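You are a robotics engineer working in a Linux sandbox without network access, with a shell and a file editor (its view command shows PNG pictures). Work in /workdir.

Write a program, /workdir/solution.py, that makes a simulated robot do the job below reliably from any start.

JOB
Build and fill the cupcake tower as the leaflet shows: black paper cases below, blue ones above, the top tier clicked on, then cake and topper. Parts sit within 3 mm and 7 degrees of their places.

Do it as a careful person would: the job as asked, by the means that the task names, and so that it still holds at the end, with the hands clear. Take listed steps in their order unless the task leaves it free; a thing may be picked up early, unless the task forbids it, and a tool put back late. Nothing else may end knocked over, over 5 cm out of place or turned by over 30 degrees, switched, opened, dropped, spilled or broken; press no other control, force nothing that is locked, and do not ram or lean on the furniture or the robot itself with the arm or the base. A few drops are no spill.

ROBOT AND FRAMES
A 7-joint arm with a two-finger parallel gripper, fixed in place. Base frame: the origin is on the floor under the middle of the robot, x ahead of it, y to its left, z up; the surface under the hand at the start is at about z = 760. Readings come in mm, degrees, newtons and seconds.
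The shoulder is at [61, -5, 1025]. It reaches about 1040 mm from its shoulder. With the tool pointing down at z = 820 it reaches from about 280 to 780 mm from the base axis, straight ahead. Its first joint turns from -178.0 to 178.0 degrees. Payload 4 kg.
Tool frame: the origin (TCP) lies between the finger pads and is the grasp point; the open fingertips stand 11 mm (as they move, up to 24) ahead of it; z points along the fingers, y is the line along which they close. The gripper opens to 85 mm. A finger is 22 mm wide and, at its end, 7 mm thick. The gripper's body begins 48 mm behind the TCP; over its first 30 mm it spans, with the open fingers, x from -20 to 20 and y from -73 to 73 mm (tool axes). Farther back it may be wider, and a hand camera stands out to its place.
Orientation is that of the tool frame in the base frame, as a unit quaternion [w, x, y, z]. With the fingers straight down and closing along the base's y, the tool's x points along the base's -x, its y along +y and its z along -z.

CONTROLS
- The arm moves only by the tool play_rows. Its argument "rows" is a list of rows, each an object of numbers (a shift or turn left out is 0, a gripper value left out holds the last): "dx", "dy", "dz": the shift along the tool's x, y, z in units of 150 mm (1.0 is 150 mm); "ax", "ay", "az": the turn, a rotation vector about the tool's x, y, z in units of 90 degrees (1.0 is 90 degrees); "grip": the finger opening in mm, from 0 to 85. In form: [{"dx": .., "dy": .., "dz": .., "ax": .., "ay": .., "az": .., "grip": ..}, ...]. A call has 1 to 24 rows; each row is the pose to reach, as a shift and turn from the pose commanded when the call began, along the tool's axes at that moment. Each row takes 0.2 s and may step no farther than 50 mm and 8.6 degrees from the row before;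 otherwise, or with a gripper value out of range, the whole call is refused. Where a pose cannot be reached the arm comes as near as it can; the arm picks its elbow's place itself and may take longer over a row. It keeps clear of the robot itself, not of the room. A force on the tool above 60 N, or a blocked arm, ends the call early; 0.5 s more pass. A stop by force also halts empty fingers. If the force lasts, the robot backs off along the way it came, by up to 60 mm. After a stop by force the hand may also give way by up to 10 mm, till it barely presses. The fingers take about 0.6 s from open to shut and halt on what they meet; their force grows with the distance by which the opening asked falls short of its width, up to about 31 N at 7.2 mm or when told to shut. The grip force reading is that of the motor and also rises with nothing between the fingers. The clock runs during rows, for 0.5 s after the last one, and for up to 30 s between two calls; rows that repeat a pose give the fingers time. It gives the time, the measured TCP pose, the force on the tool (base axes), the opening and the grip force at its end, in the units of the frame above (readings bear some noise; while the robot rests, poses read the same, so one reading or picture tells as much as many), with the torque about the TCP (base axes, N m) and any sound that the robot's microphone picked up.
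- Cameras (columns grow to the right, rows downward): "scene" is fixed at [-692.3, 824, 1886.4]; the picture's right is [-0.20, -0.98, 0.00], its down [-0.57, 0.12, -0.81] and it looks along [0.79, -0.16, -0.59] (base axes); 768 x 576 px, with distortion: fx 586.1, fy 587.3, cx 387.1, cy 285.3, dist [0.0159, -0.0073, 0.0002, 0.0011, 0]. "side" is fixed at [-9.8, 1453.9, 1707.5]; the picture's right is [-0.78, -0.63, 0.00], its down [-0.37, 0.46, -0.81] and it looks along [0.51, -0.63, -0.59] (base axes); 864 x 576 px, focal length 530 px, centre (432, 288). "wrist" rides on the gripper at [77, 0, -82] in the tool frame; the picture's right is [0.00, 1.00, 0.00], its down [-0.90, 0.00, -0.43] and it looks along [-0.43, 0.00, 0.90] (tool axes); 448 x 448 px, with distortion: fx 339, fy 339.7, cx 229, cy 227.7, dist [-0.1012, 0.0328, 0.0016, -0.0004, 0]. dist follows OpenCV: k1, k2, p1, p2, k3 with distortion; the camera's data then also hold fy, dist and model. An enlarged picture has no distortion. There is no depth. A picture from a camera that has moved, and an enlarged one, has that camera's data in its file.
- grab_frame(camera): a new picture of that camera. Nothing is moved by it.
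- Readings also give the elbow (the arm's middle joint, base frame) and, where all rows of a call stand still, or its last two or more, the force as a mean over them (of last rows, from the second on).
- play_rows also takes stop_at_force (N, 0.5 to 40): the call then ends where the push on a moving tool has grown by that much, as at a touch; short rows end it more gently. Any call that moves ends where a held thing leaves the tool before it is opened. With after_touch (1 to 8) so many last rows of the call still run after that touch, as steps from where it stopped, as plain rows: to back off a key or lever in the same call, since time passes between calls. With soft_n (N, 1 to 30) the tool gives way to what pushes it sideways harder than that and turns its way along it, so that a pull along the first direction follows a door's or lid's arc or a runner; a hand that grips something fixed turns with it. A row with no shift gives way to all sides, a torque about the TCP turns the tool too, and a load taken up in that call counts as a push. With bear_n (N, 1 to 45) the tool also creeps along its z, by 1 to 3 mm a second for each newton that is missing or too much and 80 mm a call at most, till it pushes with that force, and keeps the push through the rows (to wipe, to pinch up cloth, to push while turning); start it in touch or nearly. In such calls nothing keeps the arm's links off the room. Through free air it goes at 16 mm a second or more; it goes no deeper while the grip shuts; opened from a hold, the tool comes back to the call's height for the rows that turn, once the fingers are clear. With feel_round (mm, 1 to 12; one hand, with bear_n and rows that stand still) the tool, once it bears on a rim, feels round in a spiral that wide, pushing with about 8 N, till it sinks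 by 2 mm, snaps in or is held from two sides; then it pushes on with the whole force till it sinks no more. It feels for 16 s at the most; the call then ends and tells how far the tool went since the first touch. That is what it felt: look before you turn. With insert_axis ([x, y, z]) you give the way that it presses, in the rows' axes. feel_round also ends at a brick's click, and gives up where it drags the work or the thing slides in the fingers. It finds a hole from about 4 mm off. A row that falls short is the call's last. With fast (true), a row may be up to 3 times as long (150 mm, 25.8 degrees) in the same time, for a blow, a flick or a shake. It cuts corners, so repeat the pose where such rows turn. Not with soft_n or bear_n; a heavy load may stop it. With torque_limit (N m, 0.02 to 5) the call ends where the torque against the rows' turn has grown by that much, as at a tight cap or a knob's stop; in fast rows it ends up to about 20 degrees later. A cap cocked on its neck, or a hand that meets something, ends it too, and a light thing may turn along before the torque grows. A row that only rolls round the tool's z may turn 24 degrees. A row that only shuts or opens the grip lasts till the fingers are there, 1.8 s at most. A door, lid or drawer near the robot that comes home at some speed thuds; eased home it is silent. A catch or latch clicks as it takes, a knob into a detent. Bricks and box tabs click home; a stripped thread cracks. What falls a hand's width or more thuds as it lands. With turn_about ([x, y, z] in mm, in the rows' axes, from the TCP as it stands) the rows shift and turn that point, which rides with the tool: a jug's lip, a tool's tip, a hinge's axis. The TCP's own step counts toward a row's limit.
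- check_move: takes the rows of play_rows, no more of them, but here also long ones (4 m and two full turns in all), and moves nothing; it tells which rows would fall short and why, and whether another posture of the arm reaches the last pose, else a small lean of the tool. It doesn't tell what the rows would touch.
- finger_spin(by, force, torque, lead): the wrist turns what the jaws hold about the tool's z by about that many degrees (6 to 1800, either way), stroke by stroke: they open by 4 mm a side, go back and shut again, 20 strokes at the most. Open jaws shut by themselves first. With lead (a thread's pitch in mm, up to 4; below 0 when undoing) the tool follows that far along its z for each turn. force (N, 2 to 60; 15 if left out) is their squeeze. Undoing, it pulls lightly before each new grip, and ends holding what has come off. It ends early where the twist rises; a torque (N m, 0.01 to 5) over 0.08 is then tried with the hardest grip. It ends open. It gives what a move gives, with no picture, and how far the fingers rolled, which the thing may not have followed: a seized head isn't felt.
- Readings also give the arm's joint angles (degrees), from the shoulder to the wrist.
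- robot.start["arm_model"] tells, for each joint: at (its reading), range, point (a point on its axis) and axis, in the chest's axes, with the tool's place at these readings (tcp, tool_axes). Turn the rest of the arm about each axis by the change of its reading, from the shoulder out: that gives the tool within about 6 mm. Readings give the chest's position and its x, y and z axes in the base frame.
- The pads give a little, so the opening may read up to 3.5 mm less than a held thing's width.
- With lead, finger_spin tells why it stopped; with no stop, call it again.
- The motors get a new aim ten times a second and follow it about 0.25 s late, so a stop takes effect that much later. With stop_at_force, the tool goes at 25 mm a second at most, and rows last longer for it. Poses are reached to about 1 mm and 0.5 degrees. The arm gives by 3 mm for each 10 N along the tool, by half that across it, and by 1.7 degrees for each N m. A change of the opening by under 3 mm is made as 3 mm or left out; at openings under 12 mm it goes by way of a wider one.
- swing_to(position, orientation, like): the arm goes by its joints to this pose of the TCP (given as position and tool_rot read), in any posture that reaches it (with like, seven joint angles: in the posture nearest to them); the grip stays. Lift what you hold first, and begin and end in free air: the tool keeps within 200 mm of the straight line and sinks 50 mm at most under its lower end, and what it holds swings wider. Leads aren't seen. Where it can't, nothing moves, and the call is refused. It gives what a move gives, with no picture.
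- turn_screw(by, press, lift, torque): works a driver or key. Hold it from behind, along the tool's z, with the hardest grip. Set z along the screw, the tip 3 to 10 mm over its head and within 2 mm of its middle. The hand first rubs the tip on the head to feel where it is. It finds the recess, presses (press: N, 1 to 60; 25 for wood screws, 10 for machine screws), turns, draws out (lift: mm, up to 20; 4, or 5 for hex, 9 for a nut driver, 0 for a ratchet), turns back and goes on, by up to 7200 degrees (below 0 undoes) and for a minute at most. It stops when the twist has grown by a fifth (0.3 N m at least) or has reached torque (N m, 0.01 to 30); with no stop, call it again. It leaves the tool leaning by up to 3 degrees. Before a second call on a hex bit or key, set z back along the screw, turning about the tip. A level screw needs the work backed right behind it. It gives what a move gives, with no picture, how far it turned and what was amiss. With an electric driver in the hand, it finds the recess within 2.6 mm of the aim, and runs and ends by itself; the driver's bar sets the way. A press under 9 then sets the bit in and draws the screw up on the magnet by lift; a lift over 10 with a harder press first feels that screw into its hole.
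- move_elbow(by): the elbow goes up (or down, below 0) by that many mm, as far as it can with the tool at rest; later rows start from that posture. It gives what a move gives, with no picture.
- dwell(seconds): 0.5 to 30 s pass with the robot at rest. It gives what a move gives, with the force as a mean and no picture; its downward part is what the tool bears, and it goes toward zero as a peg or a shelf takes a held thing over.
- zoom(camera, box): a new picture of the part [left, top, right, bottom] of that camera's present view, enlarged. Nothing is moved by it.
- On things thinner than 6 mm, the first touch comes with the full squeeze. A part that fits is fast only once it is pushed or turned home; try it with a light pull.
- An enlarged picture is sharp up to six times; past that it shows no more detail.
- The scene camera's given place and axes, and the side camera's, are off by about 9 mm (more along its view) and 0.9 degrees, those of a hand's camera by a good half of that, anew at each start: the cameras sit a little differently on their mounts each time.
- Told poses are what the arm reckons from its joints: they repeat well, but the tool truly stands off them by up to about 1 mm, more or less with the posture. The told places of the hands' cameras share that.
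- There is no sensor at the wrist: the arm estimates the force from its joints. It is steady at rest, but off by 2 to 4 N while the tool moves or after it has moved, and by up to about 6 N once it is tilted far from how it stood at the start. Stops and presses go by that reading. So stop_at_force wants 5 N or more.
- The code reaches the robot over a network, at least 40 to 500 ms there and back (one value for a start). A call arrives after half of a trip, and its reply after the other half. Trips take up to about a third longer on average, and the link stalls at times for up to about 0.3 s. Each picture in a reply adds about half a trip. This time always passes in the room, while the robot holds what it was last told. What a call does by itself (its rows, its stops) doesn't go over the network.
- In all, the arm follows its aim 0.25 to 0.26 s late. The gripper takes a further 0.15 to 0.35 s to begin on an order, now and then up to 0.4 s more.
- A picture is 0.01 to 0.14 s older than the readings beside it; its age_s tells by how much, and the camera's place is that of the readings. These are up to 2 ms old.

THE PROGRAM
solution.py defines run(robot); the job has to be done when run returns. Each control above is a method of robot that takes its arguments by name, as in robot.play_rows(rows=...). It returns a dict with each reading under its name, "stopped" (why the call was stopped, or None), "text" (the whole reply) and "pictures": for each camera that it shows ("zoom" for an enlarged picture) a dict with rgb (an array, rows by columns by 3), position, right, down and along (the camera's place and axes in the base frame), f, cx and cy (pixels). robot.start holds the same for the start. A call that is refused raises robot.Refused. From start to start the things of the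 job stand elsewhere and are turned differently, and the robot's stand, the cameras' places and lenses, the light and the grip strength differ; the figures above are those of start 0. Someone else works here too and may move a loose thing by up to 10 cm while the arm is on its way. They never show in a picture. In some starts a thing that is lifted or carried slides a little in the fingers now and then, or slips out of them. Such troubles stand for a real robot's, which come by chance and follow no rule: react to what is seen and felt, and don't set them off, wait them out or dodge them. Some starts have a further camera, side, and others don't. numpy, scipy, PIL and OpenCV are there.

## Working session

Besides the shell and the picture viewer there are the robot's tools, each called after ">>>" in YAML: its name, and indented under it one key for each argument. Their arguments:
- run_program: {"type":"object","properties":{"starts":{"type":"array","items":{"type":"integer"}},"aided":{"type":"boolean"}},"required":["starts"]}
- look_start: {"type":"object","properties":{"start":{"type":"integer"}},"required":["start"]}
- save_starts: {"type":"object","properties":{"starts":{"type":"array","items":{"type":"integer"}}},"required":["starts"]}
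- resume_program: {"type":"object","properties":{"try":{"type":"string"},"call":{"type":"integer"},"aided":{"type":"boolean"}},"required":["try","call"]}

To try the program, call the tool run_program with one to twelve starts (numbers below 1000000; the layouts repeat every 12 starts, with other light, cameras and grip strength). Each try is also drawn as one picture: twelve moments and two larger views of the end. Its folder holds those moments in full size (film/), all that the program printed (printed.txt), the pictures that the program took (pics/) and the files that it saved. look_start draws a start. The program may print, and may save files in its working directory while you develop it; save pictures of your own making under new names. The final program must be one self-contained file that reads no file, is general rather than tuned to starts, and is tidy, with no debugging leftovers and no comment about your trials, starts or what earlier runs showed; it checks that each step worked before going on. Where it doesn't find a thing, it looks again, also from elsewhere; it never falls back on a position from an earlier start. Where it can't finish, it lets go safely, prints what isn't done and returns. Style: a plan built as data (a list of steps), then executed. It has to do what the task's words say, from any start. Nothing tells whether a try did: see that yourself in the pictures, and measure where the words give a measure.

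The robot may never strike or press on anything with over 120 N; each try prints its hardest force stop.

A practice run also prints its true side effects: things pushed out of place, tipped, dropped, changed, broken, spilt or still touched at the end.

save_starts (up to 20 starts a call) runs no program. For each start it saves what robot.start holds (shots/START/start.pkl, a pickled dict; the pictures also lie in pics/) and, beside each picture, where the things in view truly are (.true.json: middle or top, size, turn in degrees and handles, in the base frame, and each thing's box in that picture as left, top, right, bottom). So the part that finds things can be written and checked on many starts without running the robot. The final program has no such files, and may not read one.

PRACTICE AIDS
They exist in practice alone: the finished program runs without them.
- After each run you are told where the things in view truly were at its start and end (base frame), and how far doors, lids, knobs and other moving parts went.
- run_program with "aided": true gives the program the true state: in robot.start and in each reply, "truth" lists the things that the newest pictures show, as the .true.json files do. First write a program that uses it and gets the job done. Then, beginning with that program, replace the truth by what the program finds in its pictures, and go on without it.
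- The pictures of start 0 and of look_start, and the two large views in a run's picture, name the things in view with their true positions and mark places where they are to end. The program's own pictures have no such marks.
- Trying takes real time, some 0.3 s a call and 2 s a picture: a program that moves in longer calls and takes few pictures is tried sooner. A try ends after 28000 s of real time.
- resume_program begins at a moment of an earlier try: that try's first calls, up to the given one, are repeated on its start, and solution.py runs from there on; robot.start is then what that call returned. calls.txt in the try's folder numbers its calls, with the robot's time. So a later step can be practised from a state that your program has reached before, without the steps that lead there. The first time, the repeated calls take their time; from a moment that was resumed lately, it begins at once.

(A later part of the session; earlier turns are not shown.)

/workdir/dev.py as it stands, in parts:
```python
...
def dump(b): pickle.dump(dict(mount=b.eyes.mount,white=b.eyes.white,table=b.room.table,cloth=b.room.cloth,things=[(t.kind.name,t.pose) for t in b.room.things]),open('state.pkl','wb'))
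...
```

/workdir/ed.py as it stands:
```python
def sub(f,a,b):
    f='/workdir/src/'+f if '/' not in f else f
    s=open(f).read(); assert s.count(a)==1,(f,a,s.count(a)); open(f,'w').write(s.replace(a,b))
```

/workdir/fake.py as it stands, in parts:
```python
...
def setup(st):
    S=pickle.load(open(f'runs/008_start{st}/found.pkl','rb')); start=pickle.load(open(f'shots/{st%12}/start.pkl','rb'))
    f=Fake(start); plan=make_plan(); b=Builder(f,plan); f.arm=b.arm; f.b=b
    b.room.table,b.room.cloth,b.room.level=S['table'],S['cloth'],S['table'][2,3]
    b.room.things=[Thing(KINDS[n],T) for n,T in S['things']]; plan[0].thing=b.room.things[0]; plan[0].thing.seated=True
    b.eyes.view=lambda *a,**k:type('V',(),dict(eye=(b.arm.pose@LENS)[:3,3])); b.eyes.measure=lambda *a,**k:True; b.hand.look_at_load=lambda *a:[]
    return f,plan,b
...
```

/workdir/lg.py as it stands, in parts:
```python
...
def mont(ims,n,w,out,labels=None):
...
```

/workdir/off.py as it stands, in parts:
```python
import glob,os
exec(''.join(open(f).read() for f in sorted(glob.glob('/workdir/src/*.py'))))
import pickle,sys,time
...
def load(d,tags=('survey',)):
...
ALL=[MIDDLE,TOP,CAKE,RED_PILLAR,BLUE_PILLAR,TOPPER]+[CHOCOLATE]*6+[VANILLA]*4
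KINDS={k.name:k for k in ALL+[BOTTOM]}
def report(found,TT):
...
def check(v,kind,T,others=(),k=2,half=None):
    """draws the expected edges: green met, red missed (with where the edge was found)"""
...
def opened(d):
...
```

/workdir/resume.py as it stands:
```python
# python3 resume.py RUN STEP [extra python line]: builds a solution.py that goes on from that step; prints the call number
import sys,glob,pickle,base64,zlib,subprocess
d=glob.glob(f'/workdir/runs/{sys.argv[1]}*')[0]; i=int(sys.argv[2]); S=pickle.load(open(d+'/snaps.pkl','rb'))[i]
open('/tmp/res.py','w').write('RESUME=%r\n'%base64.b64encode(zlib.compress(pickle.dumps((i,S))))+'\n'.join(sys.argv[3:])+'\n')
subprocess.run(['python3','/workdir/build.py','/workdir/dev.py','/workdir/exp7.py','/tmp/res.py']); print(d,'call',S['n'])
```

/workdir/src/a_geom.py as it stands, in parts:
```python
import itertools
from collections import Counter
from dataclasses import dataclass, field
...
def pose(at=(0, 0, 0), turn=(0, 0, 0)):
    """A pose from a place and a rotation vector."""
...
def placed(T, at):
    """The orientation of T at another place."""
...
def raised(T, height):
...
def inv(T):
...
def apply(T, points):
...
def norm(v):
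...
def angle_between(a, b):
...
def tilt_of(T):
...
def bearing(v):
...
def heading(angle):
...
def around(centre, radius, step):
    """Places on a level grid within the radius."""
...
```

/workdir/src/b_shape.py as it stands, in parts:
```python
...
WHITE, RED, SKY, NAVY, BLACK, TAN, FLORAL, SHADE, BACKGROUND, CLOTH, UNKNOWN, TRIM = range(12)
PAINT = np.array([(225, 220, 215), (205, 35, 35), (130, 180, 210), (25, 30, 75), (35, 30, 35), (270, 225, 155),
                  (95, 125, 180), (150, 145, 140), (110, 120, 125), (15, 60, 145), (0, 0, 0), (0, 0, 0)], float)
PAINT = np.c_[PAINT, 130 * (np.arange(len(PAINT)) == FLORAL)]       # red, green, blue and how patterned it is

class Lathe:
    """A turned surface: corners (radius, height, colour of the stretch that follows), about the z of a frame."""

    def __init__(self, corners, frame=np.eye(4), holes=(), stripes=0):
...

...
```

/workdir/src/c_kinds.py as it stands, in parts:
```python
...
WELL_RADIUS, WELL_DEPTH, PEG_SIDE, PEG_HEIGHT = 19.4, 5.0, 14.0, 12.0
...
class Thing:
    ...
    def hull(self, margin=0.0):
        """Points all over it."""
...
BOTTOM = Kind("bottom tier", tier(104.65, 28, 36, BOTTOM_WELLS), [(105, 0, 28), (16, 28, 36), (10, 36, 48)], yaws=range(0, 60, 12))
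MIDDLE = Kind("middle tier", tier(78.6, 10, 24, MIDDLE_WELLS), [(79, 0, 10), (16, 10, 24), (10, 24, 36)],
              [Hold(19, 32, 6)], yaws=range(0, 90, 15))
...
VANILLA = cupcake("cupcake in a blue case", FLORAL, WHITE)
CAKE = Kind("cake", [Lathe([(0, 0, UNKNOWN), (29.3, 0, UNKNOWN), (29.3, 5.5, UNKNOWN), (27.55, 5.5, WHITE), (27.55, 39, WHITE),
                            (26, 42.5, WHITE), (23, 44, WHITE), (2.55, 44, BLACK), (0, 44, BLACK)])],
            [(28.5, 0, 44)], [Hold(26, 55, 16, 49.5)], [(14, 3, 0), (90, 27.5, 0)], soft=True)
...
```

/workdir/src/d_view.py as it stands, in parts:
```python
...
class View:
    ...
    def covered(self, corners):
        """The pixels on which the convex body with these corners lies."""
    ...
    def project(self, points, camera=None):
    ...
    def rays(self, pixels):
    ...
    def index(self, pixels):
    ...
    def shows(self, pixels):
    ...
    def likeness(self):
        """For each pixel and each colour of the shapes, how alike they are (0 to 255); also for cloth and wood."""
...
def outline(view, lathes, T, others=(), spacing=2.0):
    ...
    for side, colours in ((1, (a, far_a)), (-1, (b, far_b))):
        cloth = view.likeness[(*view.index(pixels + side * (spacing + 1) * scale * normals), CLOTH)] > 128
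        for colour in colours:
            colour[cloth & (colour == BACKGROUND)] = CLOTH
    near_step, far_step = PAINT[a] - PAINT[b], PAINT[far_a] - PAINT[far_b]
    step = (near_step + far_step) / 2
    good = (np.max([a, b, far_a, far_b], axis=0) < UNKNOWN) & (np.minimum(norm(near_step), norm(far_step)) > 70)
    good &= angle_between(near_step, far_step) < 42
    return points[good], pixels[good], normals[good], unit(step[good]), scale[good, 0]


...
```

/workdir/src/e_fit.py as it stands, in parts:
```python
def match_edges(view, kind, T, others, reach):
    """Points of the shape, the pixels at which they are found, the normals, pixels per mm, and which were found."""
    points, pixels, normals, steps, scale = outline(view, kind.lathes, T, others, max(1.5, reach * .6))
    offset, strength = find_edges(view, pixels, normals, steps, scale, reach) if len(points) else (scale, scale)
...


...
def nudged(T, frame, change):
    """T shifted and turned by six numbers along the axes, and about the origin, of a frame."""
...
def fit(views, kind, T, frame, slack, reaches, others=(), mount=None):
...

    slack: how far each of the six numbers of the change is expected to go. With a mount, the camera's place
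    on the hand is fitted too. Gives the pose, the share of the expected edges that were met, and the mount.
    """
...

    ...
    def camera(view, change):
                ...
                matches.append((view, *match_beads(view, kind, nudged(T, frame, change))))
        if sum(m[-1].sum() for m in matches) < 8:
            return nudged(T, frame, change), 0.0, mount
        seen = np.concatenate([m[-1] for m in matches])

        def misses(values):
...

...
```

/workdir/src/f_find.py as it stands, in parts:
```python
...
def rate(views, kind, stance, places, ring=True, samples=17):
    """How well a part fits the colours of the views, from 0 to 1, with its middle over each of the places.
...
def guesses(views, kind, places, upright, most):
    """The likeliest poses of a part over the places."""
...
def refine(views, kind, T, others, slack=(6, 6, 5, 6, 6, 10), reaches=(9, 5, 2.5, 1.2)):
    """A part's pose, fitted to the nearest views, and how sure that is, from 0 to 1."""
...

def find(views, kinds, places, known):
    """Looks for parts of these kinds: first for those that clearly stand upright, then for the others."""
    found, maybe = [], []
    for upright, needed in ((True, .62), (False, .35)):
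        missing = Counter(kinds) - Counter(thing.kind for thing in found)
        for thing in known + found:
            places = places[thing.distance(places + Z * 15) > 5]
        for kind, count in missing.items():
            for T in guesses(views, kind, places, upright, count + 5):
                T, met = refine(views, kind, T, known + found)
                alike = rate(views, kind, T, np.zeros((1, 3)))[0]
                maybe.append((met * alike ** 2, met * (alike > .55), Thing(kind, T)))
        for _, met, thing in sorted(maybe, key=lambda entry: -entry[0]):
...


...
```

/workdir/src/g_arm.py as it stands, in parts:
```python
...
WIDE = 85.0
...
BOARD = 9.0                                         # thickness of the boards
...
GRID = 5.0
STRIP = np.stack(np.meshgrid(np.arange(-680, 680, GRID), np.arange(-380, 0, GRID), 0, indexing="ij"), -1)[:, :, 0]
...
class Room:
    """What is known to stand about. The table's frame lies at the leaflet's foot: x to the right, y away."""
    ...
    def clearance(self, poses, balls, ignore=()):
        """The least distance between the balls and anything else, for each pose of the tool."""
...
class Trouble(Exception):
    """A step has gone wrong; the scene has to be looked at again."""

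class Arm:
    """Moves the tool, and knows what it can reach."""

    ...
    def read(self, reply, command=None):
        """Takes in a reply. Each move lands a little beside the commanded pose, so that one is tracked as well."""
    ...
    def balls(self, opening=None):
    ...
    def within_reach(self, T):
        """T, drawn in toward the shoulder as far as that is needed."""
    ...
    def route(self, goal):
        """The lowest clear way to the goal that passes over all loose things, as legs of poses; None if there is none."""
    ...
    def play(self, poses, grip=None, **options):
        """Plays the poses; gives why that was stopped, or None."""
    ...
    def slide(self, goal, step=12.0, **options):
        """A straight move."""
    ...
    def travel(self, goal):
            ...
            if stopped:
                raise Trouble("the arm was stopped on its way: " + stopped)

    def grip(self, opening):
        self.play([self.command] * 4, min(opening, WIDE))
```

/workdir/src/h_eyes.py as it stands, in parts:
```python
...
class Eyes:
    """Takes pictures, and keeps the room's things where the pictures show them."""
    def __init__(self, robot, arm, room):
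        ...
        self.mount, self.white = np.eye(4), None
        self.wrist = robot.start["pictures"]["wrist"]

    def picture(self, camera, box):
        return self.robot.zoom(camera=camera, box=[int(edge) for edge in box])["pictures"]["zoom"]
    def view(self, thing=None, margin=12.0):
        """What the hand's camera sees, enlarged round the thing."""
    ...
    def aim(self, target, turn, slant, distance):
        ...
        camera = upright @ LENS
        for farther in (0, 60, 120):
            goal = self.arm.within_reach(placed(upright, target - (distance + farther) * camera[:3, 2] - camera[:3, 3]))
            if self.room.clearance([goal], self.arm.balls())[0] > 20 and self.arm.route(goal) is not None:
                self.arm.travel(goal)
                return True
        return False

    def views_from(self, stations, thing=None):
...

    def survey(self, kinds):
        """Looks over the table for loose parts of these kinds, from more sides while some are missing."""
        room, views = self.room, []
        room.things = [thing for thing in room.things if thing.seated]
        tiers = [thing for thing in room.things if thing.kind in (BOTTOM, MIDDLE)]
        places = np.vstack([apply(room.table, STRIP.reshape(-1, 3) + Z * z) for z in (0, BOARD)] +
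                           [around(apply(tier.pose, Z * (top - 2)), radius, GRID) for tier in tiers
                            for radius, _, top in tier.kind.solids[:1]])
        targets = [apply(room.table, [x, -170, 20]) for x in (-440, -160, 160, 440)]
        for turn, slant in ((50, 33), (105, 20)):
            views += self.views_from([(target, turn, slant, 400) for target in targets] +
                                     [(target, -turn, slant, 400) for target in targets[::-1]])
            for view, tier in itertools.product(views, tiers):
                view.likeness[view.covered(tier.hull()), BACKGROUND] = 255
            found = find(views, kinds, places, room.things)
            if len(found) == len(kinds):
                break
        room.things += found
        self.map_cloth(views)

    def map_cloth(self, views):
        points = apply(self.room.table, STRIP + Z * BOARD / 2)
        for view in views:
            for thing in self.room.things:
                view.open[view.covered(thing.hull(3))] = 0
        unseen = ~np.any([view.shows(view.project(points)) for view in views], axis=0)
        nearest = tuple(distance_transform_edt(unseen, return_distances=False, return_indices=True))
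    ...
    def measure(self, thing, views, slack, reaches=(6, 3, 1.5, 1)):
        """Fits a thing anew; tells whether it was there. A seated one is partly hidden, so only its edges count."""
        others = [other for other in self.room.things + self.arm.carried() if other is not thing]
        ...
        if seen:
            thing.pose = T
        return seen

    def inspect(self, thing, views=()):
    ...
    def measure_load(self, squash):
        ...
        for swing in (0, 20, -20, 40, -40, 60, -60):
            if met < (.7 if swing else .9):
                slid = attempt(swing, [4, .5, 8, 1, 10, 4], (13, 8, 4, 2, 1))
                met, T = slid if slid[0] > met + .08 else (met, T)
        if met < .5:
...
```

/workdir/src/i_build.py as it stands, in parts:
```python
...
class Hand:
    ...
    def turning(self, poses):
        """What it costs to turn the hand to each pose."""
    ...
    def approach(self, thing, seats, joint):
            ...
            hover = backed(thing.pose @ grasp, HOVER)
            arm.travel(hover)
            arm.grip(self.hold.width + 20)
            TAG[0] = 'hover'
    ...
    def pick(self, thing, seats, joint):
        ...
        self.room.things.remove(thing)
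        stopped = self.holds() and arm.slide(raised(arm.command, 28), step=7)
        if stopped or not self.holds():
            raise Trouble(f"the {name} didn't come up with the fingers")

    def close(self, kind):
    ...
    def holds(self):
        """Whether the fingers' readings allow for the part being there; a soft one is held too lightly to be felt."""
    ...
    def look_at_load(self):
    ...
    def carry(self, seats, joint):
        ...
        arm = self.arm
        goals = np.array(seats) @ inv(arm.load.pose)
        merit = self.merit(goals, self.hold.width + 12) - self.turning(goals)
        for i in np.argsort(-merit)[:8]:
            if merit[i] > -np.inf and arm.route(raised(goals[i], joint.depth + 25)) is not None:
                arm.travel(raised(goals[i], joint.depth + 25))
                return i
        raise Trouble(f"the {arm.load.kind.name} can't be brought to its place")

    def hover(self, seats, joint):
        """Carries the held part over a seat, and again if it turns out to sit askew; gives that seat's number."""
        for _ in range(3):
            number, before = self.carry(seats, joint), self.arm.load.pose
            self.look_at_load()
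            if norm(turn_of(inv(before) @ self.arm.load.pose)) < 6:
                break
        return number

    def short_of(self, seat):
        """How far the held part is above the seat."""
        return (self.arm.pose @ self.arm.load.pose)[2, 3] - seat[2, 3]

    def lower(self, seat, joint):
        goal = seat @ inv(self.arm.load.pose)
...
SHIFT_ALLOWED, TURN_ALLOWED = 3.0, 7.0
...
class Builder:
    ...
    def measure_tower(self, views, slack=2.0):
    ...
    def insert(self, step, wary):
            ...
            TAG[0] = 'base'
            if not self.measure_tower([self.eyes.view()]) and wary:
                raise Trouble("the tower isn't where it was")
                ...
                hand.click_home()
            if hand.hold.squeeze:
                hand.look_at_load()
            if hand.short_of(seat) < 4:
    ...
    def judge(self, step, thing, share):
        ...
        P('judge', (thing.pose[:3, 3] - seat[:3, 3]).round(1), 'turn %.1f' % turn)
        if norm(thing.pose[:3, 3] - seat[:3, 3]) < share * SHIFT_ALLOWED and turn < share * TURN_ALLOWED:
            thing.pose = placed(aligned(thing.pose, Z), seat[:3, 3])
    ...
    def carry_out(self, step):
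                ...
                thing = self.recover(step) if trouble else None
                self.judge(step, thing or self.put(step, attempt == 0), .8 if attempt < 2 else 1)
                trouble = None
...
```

View /workdir/v/a.png

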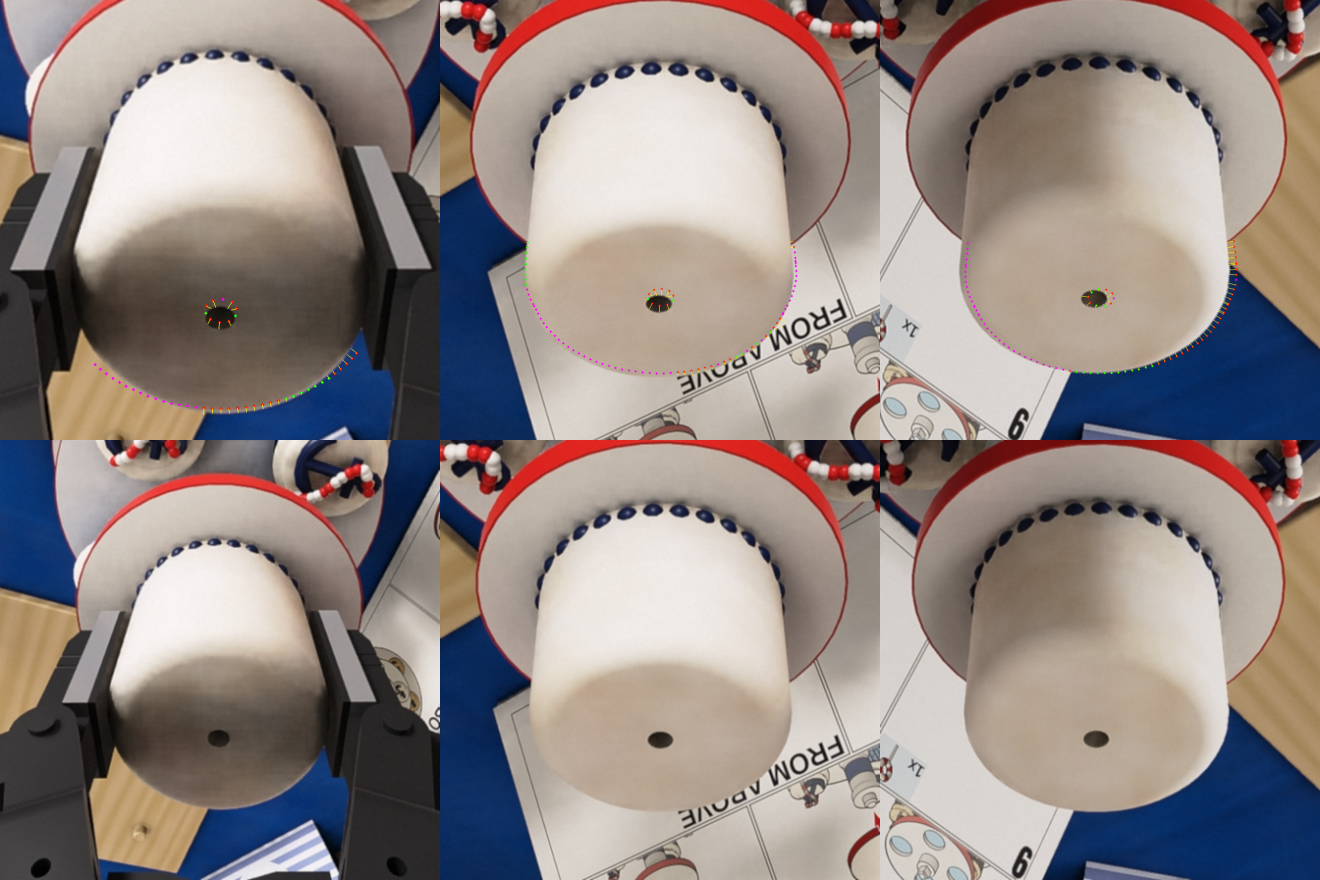

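```bash
cd /workdir; cp -r src src_bak2; cat > /tmp/e.py <<'EOF'
from ed import sub
sub('src/d_view.py','''        cloth = view.likeness[(*view.index(pixels + side * (spacing + 1) * scale * normals), CLOTH)] > 128
        for colour in colours:
            colour[cloth & (colour == BACKGROUND)] = CLOTH
''','''        beyond = view.likeness[view.index(pixels + side * (spacing + 1) * scale * normals)]
        ground = np.select([beyond[:, colour] > 128 for colour in GROUNDS], GROUNDS, BACKGROUND)
        for colour in colours:
            colour[:] = np.where(colour == BACKGROUND, ground, colour)
''')
sub('src/d_view.py','''    good &= angle_between(near_step, far_step) < 42
''','''    good &= (angle_between(near_step, far_step) < 42) & ((np.minimum(a, b) != SKY) | (np.maximum(a, b) != FLORAL))
''')
sub('src/b_shape.py','''

class Lathe:''','''GROUNDS = (CLOTH, TAN, WHITE)                                       # cloth, wood and paper


class Lathe:''')
sub('src/b_shape.py','(15, 60, 145)','(15, 100, 240)')
sub('src/e_fit.py','max(1.5, reach * .6))','np.clip(reach * .6, 1.5, kind.size / 8))')
sub('src/e_fit.py','''        if sum(m[-1].sum() for m in matches) < 8:
            return nudged(T, frame, change), 0.0, mount
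        seen = np.concatenate([m[-1] for m in matches])
''','''        seen = np.concatenate([[], *(m[-1] for m in matches)]) > 0
        if seen.sum() < 8:
            met = 0.0 if len(seen) > 16 else np.nan
            continue
''')
sub('src/e_fit.py','''Gives the pose, the share of the expected edges that were met, and the mount.''','''Gives the pose, the share of the expected edges that were met (not a number
    if the shape is hidden), and the mount.''')
sub('src/c_kinds.py','''[(0, 0, UNKNOWN), (29.3, 0, UNKNOWN), (29.3, 5.5, UNKNOWN), (27.55, 5.5, WHITE), (27.55, 39, WHITE),''','''[(0, 0, SHADE), (27.55, 0, WHITE), (27.55, 39, WHITE),''')
EOF
python3 /tmp/e.py; grep -n "^CAKE" -A2 src/c_kinds.py
cat > o32.py <<'EOF'
from off import *
np.set_printoptions(suppress=True,linewidth=200,precision=2)
L,S,V=opened('024'); sn=pickle.load(open('runs/024_start36/snaps.pkl','rb'))
th=[Thing(KINDS[n],T,s) for n,T,s in sn[15]['things'] if s]
T=th[-1].pose@pose(Z*20)
vs=[V(220),V(221)]
T2,met=refine(vs,CAKE,T,th,(3,3,3,1,1,1),(5,2.5,1.2,1)); print(T2[:3,3]-T[:3,3],met)
# bead centres by triangulating against ring model
from scipy.ndimage import label, center_of_mass
from scipy.optimize import least_squares
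obs=[]
for v in vs+[V(218)]:
    m=(v.rgb.max(axis=2)<90)&(v.rgb[...,2].astype(int)>v.rgb[...,0]+8)
    lab,n=label(m); ring=v.project(apply(T2,27.5*heading(np.arange(0,360,2))+Z*2.5))
    for k in range(1,n+1):
        yy,xx=np.nonzero(lab==k); c=np.array([xx.mean(),yy.mean()])
        if 40<len(xx)<400 and norm(ring-c).min()<8:
            o=apply(inv(T2),v.eye); d=v.rays(c)@T2[:3,:3]
            p=o+d*(2.5-o[2])/d[2]; obs.append((bearing(p),np.hypot(*p[:2]),np.sqrt(len(xx)/np.pi)/(v.f/norm(o-p))))
    print(np.array(sorted(obs)).T); obs=[]
EOF
python3 o32.py
```

```text
113:CAKE = Kind("cake", [Lathe([(0, 0, SHADE), (27.55, 0, WHITE), (27.55, 39, WHITE),
114-                            (26, 42.5, WHITE), (23, 44, WHITE), (2.55, 44, BLACK), (0, 44, BLACK)])],
115-            [(28.5, 0, 44)], [Hold(26, 55, 16, 49.5)], [(14, 3, 0), (90, 27.5, 0)], soft=True)
[ 1.49 -0.4   0.39] 0.9855072463768116
[[-171.85 -159.72 -147.66 -135.65 -123.65 -111.73  -99.53  116.17  128.08  139.86  151.85  163.91  176.03]
 [  27.24   27.3    27.35   27.43   27.49   27.57   27.69   28.     27.81   27.67   27.54   27.39   27.3 ]
 [   1.5     1.46    1.4     1.32    1.2     1.11    0.91    0.96    1.15    1.22    1.33    1.4     1.46]]
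[[-148.66 -136.34 -124.12 -112.12 -100.19  -88.05  -75.65  -63.33  -50.87  -38.36]
 [  27.53   27.42   27.27   27.17   27.04   26.92   26.9    26.93   27.07   27.22]
 [   0.98    1.08    1.15    1.25    1.32    1.38    1.25    1.14    1.09    0.87]]
[[120.48 131.5  142.25]
 [ 26.89  27.32  27.66]
 [  1.     1.02   1.01]]
```

```bash
cd /workdir; cat > /tmp/e.py <<'EOF'
from ed import sub
sub('src/c_kinds.py','''[(0, 0, SHADE), (27.55, 0, WHITE), (27.55, 39, WHITE),
                            (26, 42.5, WHITE), (23, 44, WHITE), (2.55, 44, BLACK), (0, 44, BLACK)])],''','''[(0, 0, SHADE), (27.55, 0, WHITE), (27.55, 1, NAVY), (28.9, 2.5, NAVY), (27.55, 4, WHITE),
                            (27.55, 39, WHITE), (26, 42.5, WHITE), (23, 44, WHITE), (2.55, 44, BLACK), (0, 44, BLACK)])],''')
EOF
python3 /tmp/e.py
cat > o31.py <<'EOF'
from off import *
np.set_printoptions(suppress=True,linewidth=200,precision=2)
L,S,V=opened('024'); sn=pickle.load(open('runs/024_start36/snaps.pkl','rb'))
th=[Thing(KINDS[n],T,s) for n,T,s in sn[15]['things'] if s]
T=th[-1].pose@pose(Z*20)
vs=[V(220),V(221)]
T2,met=refine(vs,CAKE,T,th,(3,3,3,4,4,1),(5,2.5,1.2,1)); print(T2[:3,3]-T[:3,3],tilt_of(T2),met)
ims=[check(V(i),CAKE,T2,th,k=2,half=45) for i in (218,220,221)]
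T=pose([582.3,138.9,769])
for a in (10,158,181,199):
    views=[V(i) for i in range(a,a+8)]
    T2,met=refine(views,CAKE,T,th); print(a,'met %.2f'%met,T2[:3,3],rate(views,CAKE,T2,np.zeros((1,3))))
v=V(215); T3,met=refine([v],CAKE,T2,th,(4, 4, .7, 1, 1, 5),(6,3,1.5,1)); print(met,T3[:3,3],rate([v],CAKE,T3,np.zeros((1,3)),False,41))
vs=sorted((view for view in views if view.shows(view.project(T[:3,3]+Z*22))), key=lambda view: norm(view.eye - T[:3,3]))[:2]
ims+=[check(v,CAKE,T3,k=2,half=42)]+[check(v,CAKE,T2,k=4,half=42) for v in vs]
mont(ims,3,380,'v/a.png')
EOF
python3 o31.py
```

```text
[ 1.65 -0.08  0.71] 0.23033219579440475 0.8698412698412699
10 met 0.75 [582.03 138.3  770.12] [0.72]
158 met 0.72 [581.77 138.34 769.69] [0.72]
181 met 0.73 [581.78 138.33 769.74] [0.71]
199 met 0.74 [581.93 138.21 769.69] [0.64]
0.8652173913043478 [582.33 138.53 769.25] [0.81]
```

View /workdir/v/a.png

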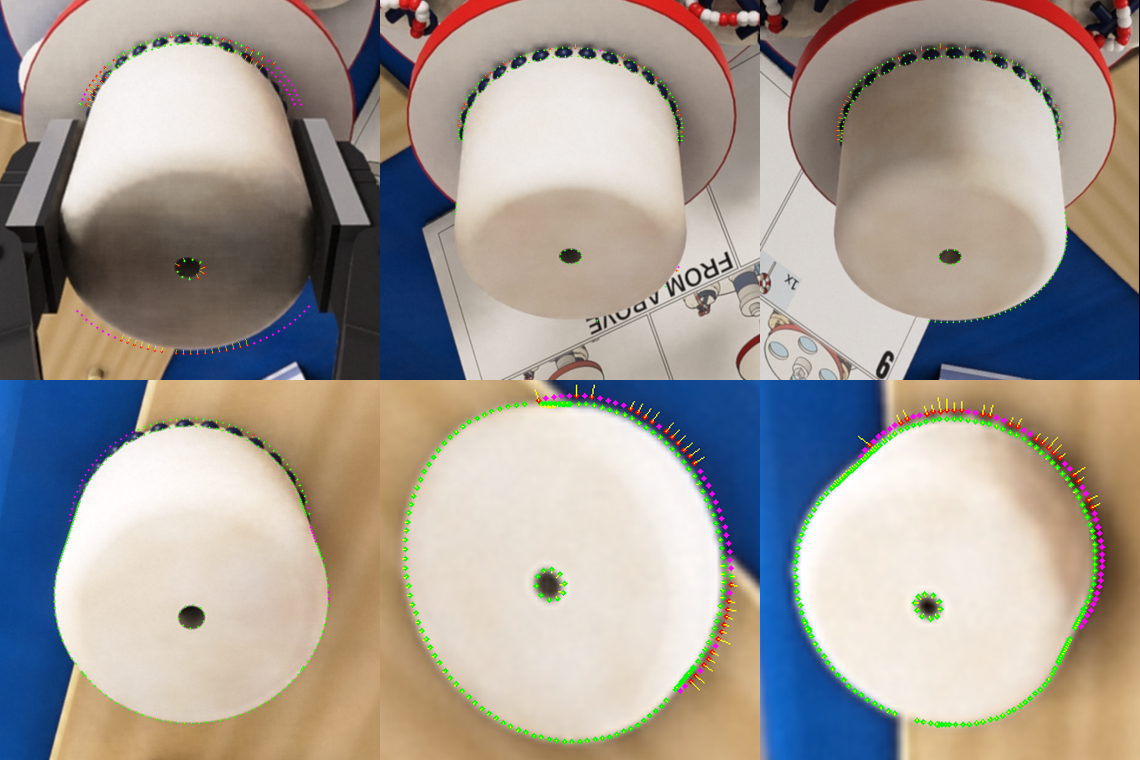

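```bash
cd /workdir; export OMP_NUM_THREADS=1 OPENBLAS_NUM_THREADS=1; cat > /tmp/e.py <<'EOF'
from ed import sub
sub('src/c_kinds.py','''[(0, 0, SHADE), (27.55, 0, WHITE), (27.55, 1, NAVY), (28.9, 2.5, NAVY), (27.55, 4, WHITE),
                            (27.55, 39, WHITE), (26,''','''[(0, 0, SHADE), (27.55, 0, UNKNOWN), (29.5, 1.5, UNKNOWN), (28.9, 2.6, NAVY), (27.55, 3.9, WHITE),
                            (27.55, 39, WHITE), (26,''')
sub('src/f_find.py','''                maybe.append((met * alike ** 2, met * (alike > .55), Thing(kind, T)))''','''                if alike > .55 and met > 0:
                    maybe.append((met * alike ** 2, met, Thing(kind, T)))''')
EOF
python3 /tmp/e.py; python3 o31.py
cat > o4.py <<'EOF'
from off import *
for st in map(int,sys.argv[1:]):
    V,S,TT=load(st); t0=time.time(); V=V[:8]
    pl=np.vstack([apply(S['table'],STRIP.reshape(-1,3)+Z*h) for h in (0,9)]); B=Thing(BOTTOM,S['things'][0][1])
    found=find(V,ALL,pl,[B]); t1=time.time()-t0
    q={}
    for f in found:
        m=refine(V,f.kind,f.pose,[B]+[g for g in found if g is not f],reaches=(1.2,))[1]; r=rate(V,f.kind,f.pose,np.zeros((1,3)))[0]
        k=f.kind.name.split()[-2 if 'case' in f.kind.name else 0][:4]+f.kind.name[-1]; q[k]=np.minimum(q.get(k,9),[m,r])
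    print(st,'%.0fs'%t1,*report(found,TT),' '.join('%s %d/%d'%(k,*(100*v)) for k,v in sorted(q.items())),flush=True)
    e=Eyes.__new__(Eyes); e.room=Room(760,S['table'],None,[B]+found); e.map_cloth(V); S['cloth']=e.room.cloth; S['things']=[(t.kind.name,t.pose) for t in [B]+found]
    pickle.dump(S,open(f'runs/008_start{st}/found.pkl','wb'))
EOF
(python3 o4.py 24 25 26 27 28 29 > /tmp/a.txt 2>&1 &  python3 o4.py 30 31 32 33 34 35 > /tmp/b.txt 2>&1; wait); cat /tmp/a.txt /tmp/b.txt
```

```text
[ 1.55 -0.16  0.58] 0.09174239176428294 0.9625668449197861
10 met 0.98 [582.06 138.31 770.18] [0.73]
158 met 0.94 [581.78 138.33 769.84] [0.73]
181 met 0.96 [581.83 138.31 769.82] [0.72]
199 met 0.96 [581.98 138.19 769.79] [0.65]
0.9642857142857143 [582.24 138.69 769.33] [0.81]
24 26s ['top z768.2 t3'] [] blace 71/78 bluee 59/82 bluer 72/89 cakee 82/75 middr 73/93 redr 61/88 toppr 55/80 topr 66/90
25 34s ['top z768.9 t3'] [] blace 77/75 bluee 58/79 bluer 59/82 cakee 58/76 middr 70/92 redr 68/87 toppr 54/80 topr 50/86
26 29s ['top z769.5 t2', ' blue case=mini van d3 t79/81'] ['cake'] blace 63/66 bluee 64/77 bluer 83/80 middr 79/90 redr 88/85 toppr 67/82 topr 62/89
27 28s ['top z769.6 t1', 'cake=little i d0 t12/13', 'black case=mini cho d3 t78/81'] [] blace 61/63 bluee 60/79 bluer 76/81 cakee 91/75 middr 74/92 redr 74/87 toppr 56/79 topr 72/85
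28 25s ['top z769.9 t2', ' blue case=mini van d3 t80/81'] [] blace 63/72 bluee 61/80 bluer 64/84 cakee 60/90 middr 68/90 redr 73/87 toppr 54/84 topr 64/88
29 38s ['top z766.5 t24', 'cake=little i d4 t2/0'] [] blace 63/80 bluee 56/72 bluer 57/81 cakee 57/67 middr 55/91 redr 49/87 toppr 48/82 topr 64/89
30 25s ['top z770.6 t1', 'cake=life rin d307 t88/3'] [] blace 79/76 bluee 69/80 bluer 67/82 cakee 65/91 middr 76/94 redr 80/91 toppr 52/77 topr 79/89
31 23s ['top z768.9 t25', 'cake=mini cho d154 t2/0'] [] blace 75/76 bluee 69/80 bluer 67/83 cakee 49/58 middr 83/95 redr 73/86 toppr 56/81 topr 75/88
32 35s ['ded pillar=blue ban d0 t89/90', 'top z759.4 t5'] ['cake'] blace 67/75 bluee 58/70 bluer 75/77 middr 72/89 redr 63/85 toppr 52/81 topr 43/74
33 20s ['top z769.7 t0', ' blue case=mini van d4 t78/81'] [] blace 73/82 bluee 64/72 bluer 77/81 cakee 81/71 middr 80/90 redr 82/88 toppr 62/81 topr 78/86
34 17s ['top z769.2 t1', ' blue case=mini van d4 t80/81'] [] blace 84/74 bluee 70/81 bluer 80/85 cakee 86/76 middr 83/95 redr 77/91 toppr 63/79 topr 75/87
35 26s ['top z770.0 t1', 'ded pillar=red band d0 t89/90'] ['cake'] blace 76/75 bluee 64/82 bluer 82/85 middr 80/93 redr 89/89 toppr 61/82 topr 74/87
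```

```bash
cd /workdir; export OMP_NUM_THREADS=1 OPENBLAS_NUM_THREADS=1; sed -i "s#glob.glob('/workdir/src/\*.py')#glob.glob('/workdir/'+os.environ.get('SRC','src')+'/*.py')#" off.py; (SRC=src_bak2 python3 o4.py 24 25 26 27 28 29 > /tmp/a.txt 2>&1 &  SRC=src_bak2 python3 o4.py 30 31 32 33 34 35 > /tmp/b.txt 2>&1; wait); cat /tmp/a.txt /tmp/b.txt | sed -E "s/\[.*\] \[/[/"
```

```text
24 21s [] blace 66/77 bluee 60/83 bluer 72/89 cakee 93/91 middr 74/93 redr 68/88 toppr 56/78 topr 80/93
25 22s [] blace 71/76 bluee 58/78 bluer 64/84 cakee 78/81 middr 71/91 redr 71/88 toppr 57/83 topr 74/90
26 22s [] blace 77/65 bluee 69/77 bluer 88/80 cakee 99/80 middr 82/90 redr 93/85 toppr 69/81 topr 87/87
27 23s [] blace 55/58 bluee 68/79 bluer 86/80 cakee 90/91 middr 76/92 redr 91/87 toppr 58/81 topr 89/85
28 20s [] blace 63/72 bluee 66/80 bluer 68/85 cakee 76/85 middr 69/91 redr 76/87 toppr 56/86 topr 76/90
29 31s [] blace 62/80 bluee 60/72 bluer 59/80 cakee 91/92 middr 55/90 redr 55/83 toppr 51/86 topr 70/88
30 18s [] blace 74/76 bluee 67/81 bluer 74/81 cakee 85/91 middr 78/94 redr 89/91 toppr 51/81 topr 91/89
31 15s [] blace 72/76 bluee 66/77 bluer 73/85 cakee 87/85 middr 84/94 redr 84/85 toppr 58/80 topr 82/88
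32 22s [] blace 66/75 bluee 70/69 bluer 74/77 cakee 90/82 middr 74/89 redr 71/87 toppr 58/84 topr 75/87
33 19s [] blace 65/83 bluee 61/73 bluer 84/80 cakee 98/88 middr 82/89 redr 89/88 toppr 62/80 topr 90/87
34 17s [] blace 79/74 bluee 78/83 bluer 85/85 cakee 99/87 middr 85/95 redr 89/92 toppr 65/81 topr 89/87
35 21s [] blace 75/75 bluee 65/80 bluer 87/85 cakee 98/92 middr 82/92 redr 89/89 toppr 61/80 topr 87/88
```

```bash
cd /workdir; export OMP_NUM_THREADS=1 OPENBLAS_NUM_THREADS=1; cat > /tmp/e.py <<'EOF'
from ed import sub
sub('src/c_kinds.py','(28.9, 2.6, NAVY)','(28.9, 2.6, SHADE)')
sub('src/b_shape.py','''GROUNDS = (CLOTH, TAN, WHITE)                                       # cloth, wood and paper
''','')
sub('src/d_view.py','''[beyond[:, colour] > 128 for colour in GROUNDS], GROUNDS, BACKGROUND)''','''[beyond[:, CLOTH] > 128, beyond[:, WHITE] > 200], [CLOTH, WHITE], BACKGROUND)''')
EOF
python3 /tmp/e.py; python3 o31.py; (python3 o4.py 24 25 26 27 28 29 > /tmp/a.txt 2>&1 &  python3 o4.py 30 31 32 33 34 35 > /tmp/b.txt 2>&1; wait); cat /tmp/a.txt /tmp/b.txt| sed -E "s/'top z[^']*',? ?//"
```

```text
[ 1.54 -0.16  0.58] 0.08336435253465185 0.9680851063829787
10 met 0.99 [582.16 138.29 769.91] [0.9]
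158 met 0.96 [581.84 138.34 769.73] [0.87]
181 met 0.97 [581.86 138.36 769.67] [0.87]
199 met 0.97 [582.01 138.22 769.62] [0.78]
1.0 [582.27 138.69 769.23] [0.99]
24 18s [] [] blace 67/77 bluee 61/83 bluer 73/89 cakee 90/89 middr 74/93 redr 68/88 toppr 55/79 topr 81/93
25 22s [] [] blace 70/76 bluee 57/78 bluer 65/81 cakee 81/81 middr 71/91 redr 73/88 toppr 57/81 topr 75/89
26 24s [' blue case=mini van d4 t79/81'] [] blace 73/66 bluee 67/77 bluer 93/80 cakee 92/89 middr 82/90 redr 93/85 toppr 67/81 topr 89/87
27 24s ['cake=little i d0 t13/13', 'black case=mini cho d3 t78/81'] [] blace 62/63 bluee 68/79 bluer 86/80 cakee 92/91 middr 76/92 redr 90/88 toppr 56/83 topr 86/84
28 20s [' blue case=mini van d2 t80/81'] [] blace 63/72 bluee 60/80 bluer 70/86 cakee 71/94 middr 70/91 redr 74/87 toppr 57/85 topr 76/90
29 30s [] [] blace 61/80 bluee 59/72 bluer 59/78 cakee 84/77 middr 56/90 redr 60/83 toppr 50/86 topr 70/82
30 19s [] [] blace 73/76 bluee 67/81 bluer 75/83 cakee 84/91 middr 78/94 redr 88/91 toppr 55/81 topr 91/89
31 16s [] [] blace 72/77 bluee 66/78 bluer 73/85 cakee 77/82 middr 84/94 redr 84/85 toppr 57/80 topr 81/89
32 23s ['ded pillar=blue ban d0 t89/90'] [] blace 66/75 bluee 67/70 bluer 75/77 cakee 79/83 middr 74/89 redr 71/87 toppr 56/83 topr 78/87
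33 20s [' blue case=mini van d4 t78/81'] [] blace 67/83 bluee 59/73 bluer 84/80 cakee 92/82 middr 82/89 redr 89/88 toppr 62/80 topr 90/87
34 17s [' blue case=mini van d4 t80/81'] [] blace 78/74 bluee 76/84 bluer 85/86 cakee 92/91 middr 85/95 redr 89/92 toppr 65/80 topr 89/87
35 21s ['ded pillar=red band d0 t89/90'] [] blace 75/74 bluee 64/81 bluer 88/86 cakee 89/91 middr 82/92 redr 89/89 toppr 60/81 topr 86/87
```

```bash
cd /workdir; grep -ho " [a-z][a-z ,:;']*left[^[]*" runs/024*/log.txt | sort | uniq -c; grep -h "left" runs/024*/log.txt | cut -c1-330 | head -3;  grep -ho "\] o [0-9.]* [0-9.-]* [a-z][^[]*" runs/024*/log.txt | cut -d' ' -f5- | sed -E 's/[0-9.]+/N/g' | sort | uniq -c
```

```text
      1  the held thing left the tool; the commanded pose is now the measured one
      3  the held thing left the tool; the commanded pose is now the measured one 
      3  the held thing left the tool; the commanded pose is now the measured one']
  #96 play 1  {'stop_at_force': 6} 233.1 [495.7, 494.6, 820.5] j [48, 60, -1, 50, 0, 70, 29] F [0.2, -1.8, 1.3] o 41.3 1.3 stopped in row 1: the held thing left the tool; the commanded pose is now the measured one ['stopped in row 1: the held thing left the tool; the commanded pose is now the measured one']
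  #367 play 20   889.4 [66.2, 679.5, 929.4] j [83, 62, -33, 29, 29, 92, 114] F [-1.6, -1.6, 0.3] o 40.6 1.4 stopped in row 1: the held thing left the tool; the commanded pose is now the measured one ['stopped in row 1: the held thing left the tool; the commanded pose is now the measured one']
TROUBLE the arm was stopped on its way: stopped in row 1: the held thing left the tool; the commanded pose is now the measured one
      2 stopped in row N: the force on the tool changed by as much as was asked; the commanded pose now lies on the row's line, as far along as the tool got 
      3 stopped in row N: the held thing left the tool; the commanded pose is now the measured one 
```

```bash
cd /workdir; cat > /tmp/e.py <<'EOF'
from ed import sub
g='src/g_arm.py'; h='src/h_eyes.py'; b='src/i_build.py'
sub(g,'''class Arm:''','''class Slip(Trouble):
    """The held part has lost touch with the fingers, if only for a moment."""


class Arm:''')
sub(g,'''                raise Trouble("the arm was stopped on its way: " + stopped)

    def grip(self, opening):
        self.play([self.command] * 4, min(opening, WIDE))''','''                raise (Slip if "left the tool" in stopped else Trouble)("the arm was stopped on its way: " + stopped)

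    def grip(self, opening):
        if self.load or abs(opening - self.opening) > 2:
            self.play([self.command] * 4, min(opening, WIDE))''')
sub(h,'''        for farther in (0, 60, 120):
            goal = self.arm.within_reach(placed(upright, target - (distance + farther) * camera[:3, 2] - camera[:3, 3]))
            if self.room.clearance([goal], self.arm.balls())[0] > 20 and self.arm.route(goal) is not None:
                self.arm.travel(goal)
                return True''','''        for farther in (0, 60, -60, 120, -120):
            goal = self.arm.within_reach(placed(upright, target - (distance + farther) * camera[:3, 2] - camera[:3, 3]))
            if self.room.clearance([goal], self.arm.balls(WIDE))[0] > 20 and self.arm.route(goal) is not None:
                self.arm.travel(goal)
                if self.arm.opening < 50:
                    self.arm.grip(WIDE)
                return True''')
sub(h,'''        self.wrist = robot.start["pictures"]["wrist"]
''','''        self.wrist = robot.start["pictures"]["wrist"]
        self.outlooks = itertools.cycle([(50, 33), (105, 20), (25, 36), (75, 38), (125, 25)])
''')
s=open(h).read(); i=s.index('    def survey('); j=s.index('    def map_cloth')
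s=s[:i]+'''    def survey(self, kinds):
        """Looks over the table for loose parts of these kinds, from more sides while some are missing."""
        room, views = self.room, []
        loose, seated = ([thing for thing in room.things if thing.seated == state] for state in (False, True))
        places = np.vstack([apply(room.table, STRIP.reshape(-1, 3) + Z * z) for z in (0, BOARD)])
        targets = [apply(room.table, [x, -170, 20]) for x in (-440, -160, 160, 440)]
        for turn, slant in itertools.islice(self.outlooks, 2):
            views += self.views_from([(target, turn, slant, 400) for target in targets] +
                                     [(target, -turn, slant, 400) for target in targets[::-1]])
            found = find(views, Counter(kinds), places, seated, loose)
            if len(found) == len(kinds):
                break
        self.map_cloth(views, seated + found)
        for tier in (thing for thing in seated if thing.kind in (BOTTOM, MIDDLE) and len(found) < len(kinds)):
            radius, _, top = tier.kind.solids[0]
            for view in views:
                view.likeness[view.covered(tier.hull()), BACKGROUND] = 255
            missing = Counter(kinds) - Counter(thing.kind for thing in found)
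            found += find(views, missing, around(apply(tier.pose, Z * (top - 2)), radius, GRID), seated + found)
        room.things = seated + found

'''+s[j:]
open(h,'w').write(s)
sub(h,'''    def map_cloth(self, views):
        points = apply(self.room.table, STRIP + Z * BOARD / 2)
        for view in views:
            for thing in self.room.things:
                view.open[view.covered(thing.hull(3))] = 0
''','''    def map_cloth(self, views, things):
        points, views = apply(self.room.table, STRIP + Z * BOARD / 2), [copy.copy(view) for view in views]
        for view in views:
            view.open = view.open * ~np.any([view.covered(thing.hull(3)) for thing in things], axis=0)
''')
sub('src/a_geom.py','import itertools\n','import copy\nimport itertools\n')
sub('src/f_find.py','''def find(views, kinds, places, known):
    """Looks for parts of these kinds: first for those that clearly stand upright, then for the others."""
    found, maybe = [], []
    for upright, needed in ((True, .62), (False, .35)):
        missing = Counter(kinds) - Counter(thing.kind for thing in found)
''','''def find(views, wanted, places, known, earlier=()):
    """Looks for so many parts of each kind: where they were earlier, then standing upright, then resting otherwise."""
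    found, maybe = [], []
    for upright, needed in ((None, .58), (True, .62), (False, .35)):
        missing = wanted - Counter(thing.kind for thing in found)
''')
sub('src/f_find.py','''            for T in guesses(views, kind, places, upright, count + 5):
''','''            for T in ([thing.pose for thing in earlier if thing.kind is kind] if upright is None else
                      guesses(views, kind, places, upright, count + 5)):
''')
sub(h,'''        """Fits a thing anew; tells whether it was there. A seated one is partly hidden, so only its edges count."""''',
'''        """Fits a thing anew; tells whether it was there (None if it is hidden). Of a seated one only the edges count."""''')
sub(h,'''            thing.pose = T
        return seen
''','''            thing.pose = T
        return None if np.isnan(met) else bool(seen)
''')
sub(h,'''            if met < (.7 if swing else .9):''','''            if met < (.65 if swing else .8):''')
sub(h,'''slid[0] > met + .08''','''slid[0] > met + .12''')
sub(b,'''            arm.travel(hover)
''','''            arm.grip(min(arm.opening, self.hold.width + 20))
            arm.travel(hover)
''')
sub(b,'''        stopped = self.holds() and arm.slide(raised(arm.command, 28), step=7)
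        if stopped or not self.holds():
            raise Trouble(f"the {name} didn't come up with the fingers")
''','''        lifted = raised(arm.command, 28)
        for _ in range(3):
            if self.holds() and not arm.slide(lifted, step=7) and self.holds():
                return
            self.look_at_load()
        raise Trouble(f"the {name} didn't come up with the fingers")
''')
sub(b,'''        goals = np.array(seats) @ inv(arm.load.pose)
        merit = self.merit(goals, self.hold.width + 12) - self.turning(goals)
        for i in np.argsort(-merit)[:8]:
            if merit[i] > -np.inf and arm.route(raised(goals[i], joint.depth + 25)) is not None:
                arm.travel(raised(goals[i], joint.depth + 25))
                return i
''','''        for _ in range(3):
            goals = np.array(seats) @ inv(arm.load.pose)
            merit = self.merit(goals, self.hold.width + 12) - self.turning(goals)
            try:
                for i in np.argsort(-merit)[:8]:
                    if merit[i] > -np.inf and arm.route(raised(goals[i], joint.depth + 25)) is not None:
                        arm.travel(raised(goals[i], joint.depth + 25))
                        return i
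                break
            except Slip:
                self.look_at_load()
''')
sub(b,'''            if not self.measure_tower([self.eyes.view()]) and wary:''','''            if self.measure_tower([self.eyes.view()]) is False and wary:''')
sub(b,'''            if hand.hold.squeeze:
                hand.look_at_load()''','''            if hand.hold.squeeze and joint.depth > WELL_DEPTH:
                hand.look_at_load()''')
sub(b,'''        if norm(thing.pose[:3, 3] - seat[:3, 3]) < share * SHIFT_ALLOWED and turn < share * TURN_ALLOWED:''','''        shift = thing.pose[:3, 3] - seat[:3, 3]
        if max(norm(shift[:2]), 1.2 * abs(shift[2])) < share * SHIFT_ALLOWED and turn < share * TURN_ALLOWED:''')
sub(b,'''.8 if attempt < 2 else 1)''','''.87 if attempt < 2 else 1)''')
sub('o4.py','find(V,ALL,','find(V,Counter(ALL),')
sub('o4.py','e.map_cloth(V)','e.map_cloth(V,[B]+found)')
EOF
python3 /tmp/e.py; python3 resume.py 024 15; python3 -c "
import pickle
sn=pickle.load(open('runs/024_start36/snaps.pkl','rb'))
print([(n,T[:3,3].round(0)) for n,T,s in sn[15]['things'] if not s])"
```

```text
/workdir/runs/024_start36 call 564
[('topper', array([653.,  96., 771.]))]Traceback (most recent call last):
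  File "/tmp/e.py", line 129, in <module>
    sub('o4.py','find(V,ALL,','find(V,Counter(ALL),')
    ~~~^^^^^^^^^^^^^^^^^^^^^^^^^^^^^^^^^^^^^^^^^^^^^^
  File "/workdir/ed.py", line 3, in sub
    s=open(f).read(); assert s.count(a)==1,(f,a,s.count(a)); open(f,'w').write(s.replace(a,b))
      ~~~~^^^
FileNotFoundError: [Errno 2] No such file or directory: '/workdir/src/o4.py'
```

```bash
cd /workdir; sed -i 's/find(V,ALL,/find(V,Counter(ALL),/; s/e.map_cloth(V)/e.map_cloth(V,[B]+found)/' o4.py; python3 -c "import solution"
```

```text
(no output)
```

>>> resume_program:
  try: "024_start36"
  call: 564

```text
start 36: the program ran to its end; ended at 2389 s after 341 calls; force stops 0; side effects: none; picture: runs/025_start36/film.png
truly, at the start (base frame, mm): bottom tier middle [424.0, 473.0, 784.0], turned -43.0 degrees; mini chocolate cupcake middle [163.0, 811.0, 793.0], turned -79.0 degrees; mini chocolate cupcake middle [272.0, 705.0, 793.0], turned -42.0 degrees; mini chocolate cupcake middle [119.0, 661.0, 793.0], turned -17.0 degrees; mini chocolate cupcake middle [297.0, 603.0, 793.0], turned 36.0 degrees; mini chocolate cupcake middle [26.0, 704.0, 793.0], turned 47.0 degrees; mini chocolate cupcake middle [166.0, 596.0, 793.0], turned -34.0 degrees; mini vanilla cupcake middle [218.0, 758.0, 793.0], turned -67.0 degrees; mini vanilla cupcake middle [110.0, 756.0, 793.0], turned -30.0 degrees; mini vanilla cupcake middle [219.0, 650.0, 793.0], turned -63.0 degrees; mini vanilla cupcake middle [196.0, 523.0, 793.0], turned 65.0 degrees; red banded pillar middle [537.0, 206.0, 806.0], turned 37.0 degrees; blue banded pillar middle [409.0, 278.0, 795.0], turned 32.0 degrees; middle tier middle [605.0, 307.0, 787.0], turned -46.0 degrees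; little iced cake middle [583.0, 139.0, 791.0], turned 9.0 degrees; life ring topper middle [654.0, 94.0, 804.0], turned -46.0 degrees
truly, at the end (base frame, mm): bottom tier middle [424.0, 473.0, 784.0], turned -43.0 degrees; mini chocolate cupcake middle [407.0, 399.0, 807.0], turned -42.0 degrees; mini chocolate cupcake middle [352.0, 451.0, 807.0], turned -43.0 degrees; mini chocolate cupcake middle [480.0, 421.0, 807.0], turned -42.0 degrees; mini chocolate cupcake middle [496.0, 496.0, 807.0], turned -47.0 degrees; mini chocolate cupcake middle [369.0, 524.0, 807.0], turned -44.0 degrees; mini chocolate cupcake middle [441.0, 547.0, 807.0], turned -44.0 degrees; mini vanilla cupcake middle [428.0, 422.0, 887.0], turned -43.0 degrees; mini vanilla cupcake middle [373.0, 469.0, 887.0], turned -43.0 degrees; mini vanilla cupcake middle [420.0, 526.0, 887.0], turned -43.0 degrees; mini vanilla cupcake middle [476.0, 478.0, 887.0], turned -41.0 degrees; red banded pillar middle [424.0, 473.0, 833.0], turned 139.0 degrees; blue banded pillar middle [424.0, 474.0, 917.0], turned 139.0 degrees; middle tier middle [424.0, 473.0, 876.0], turned -131.0 degrees; little iced cake middle [425.0, 473.0, 986.0], turned 12.0 degrees; life ring topper middle [313.0, 580.0, 776.0], turned -44.0 degrees
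FAILED 16 no topper is to be seen
```

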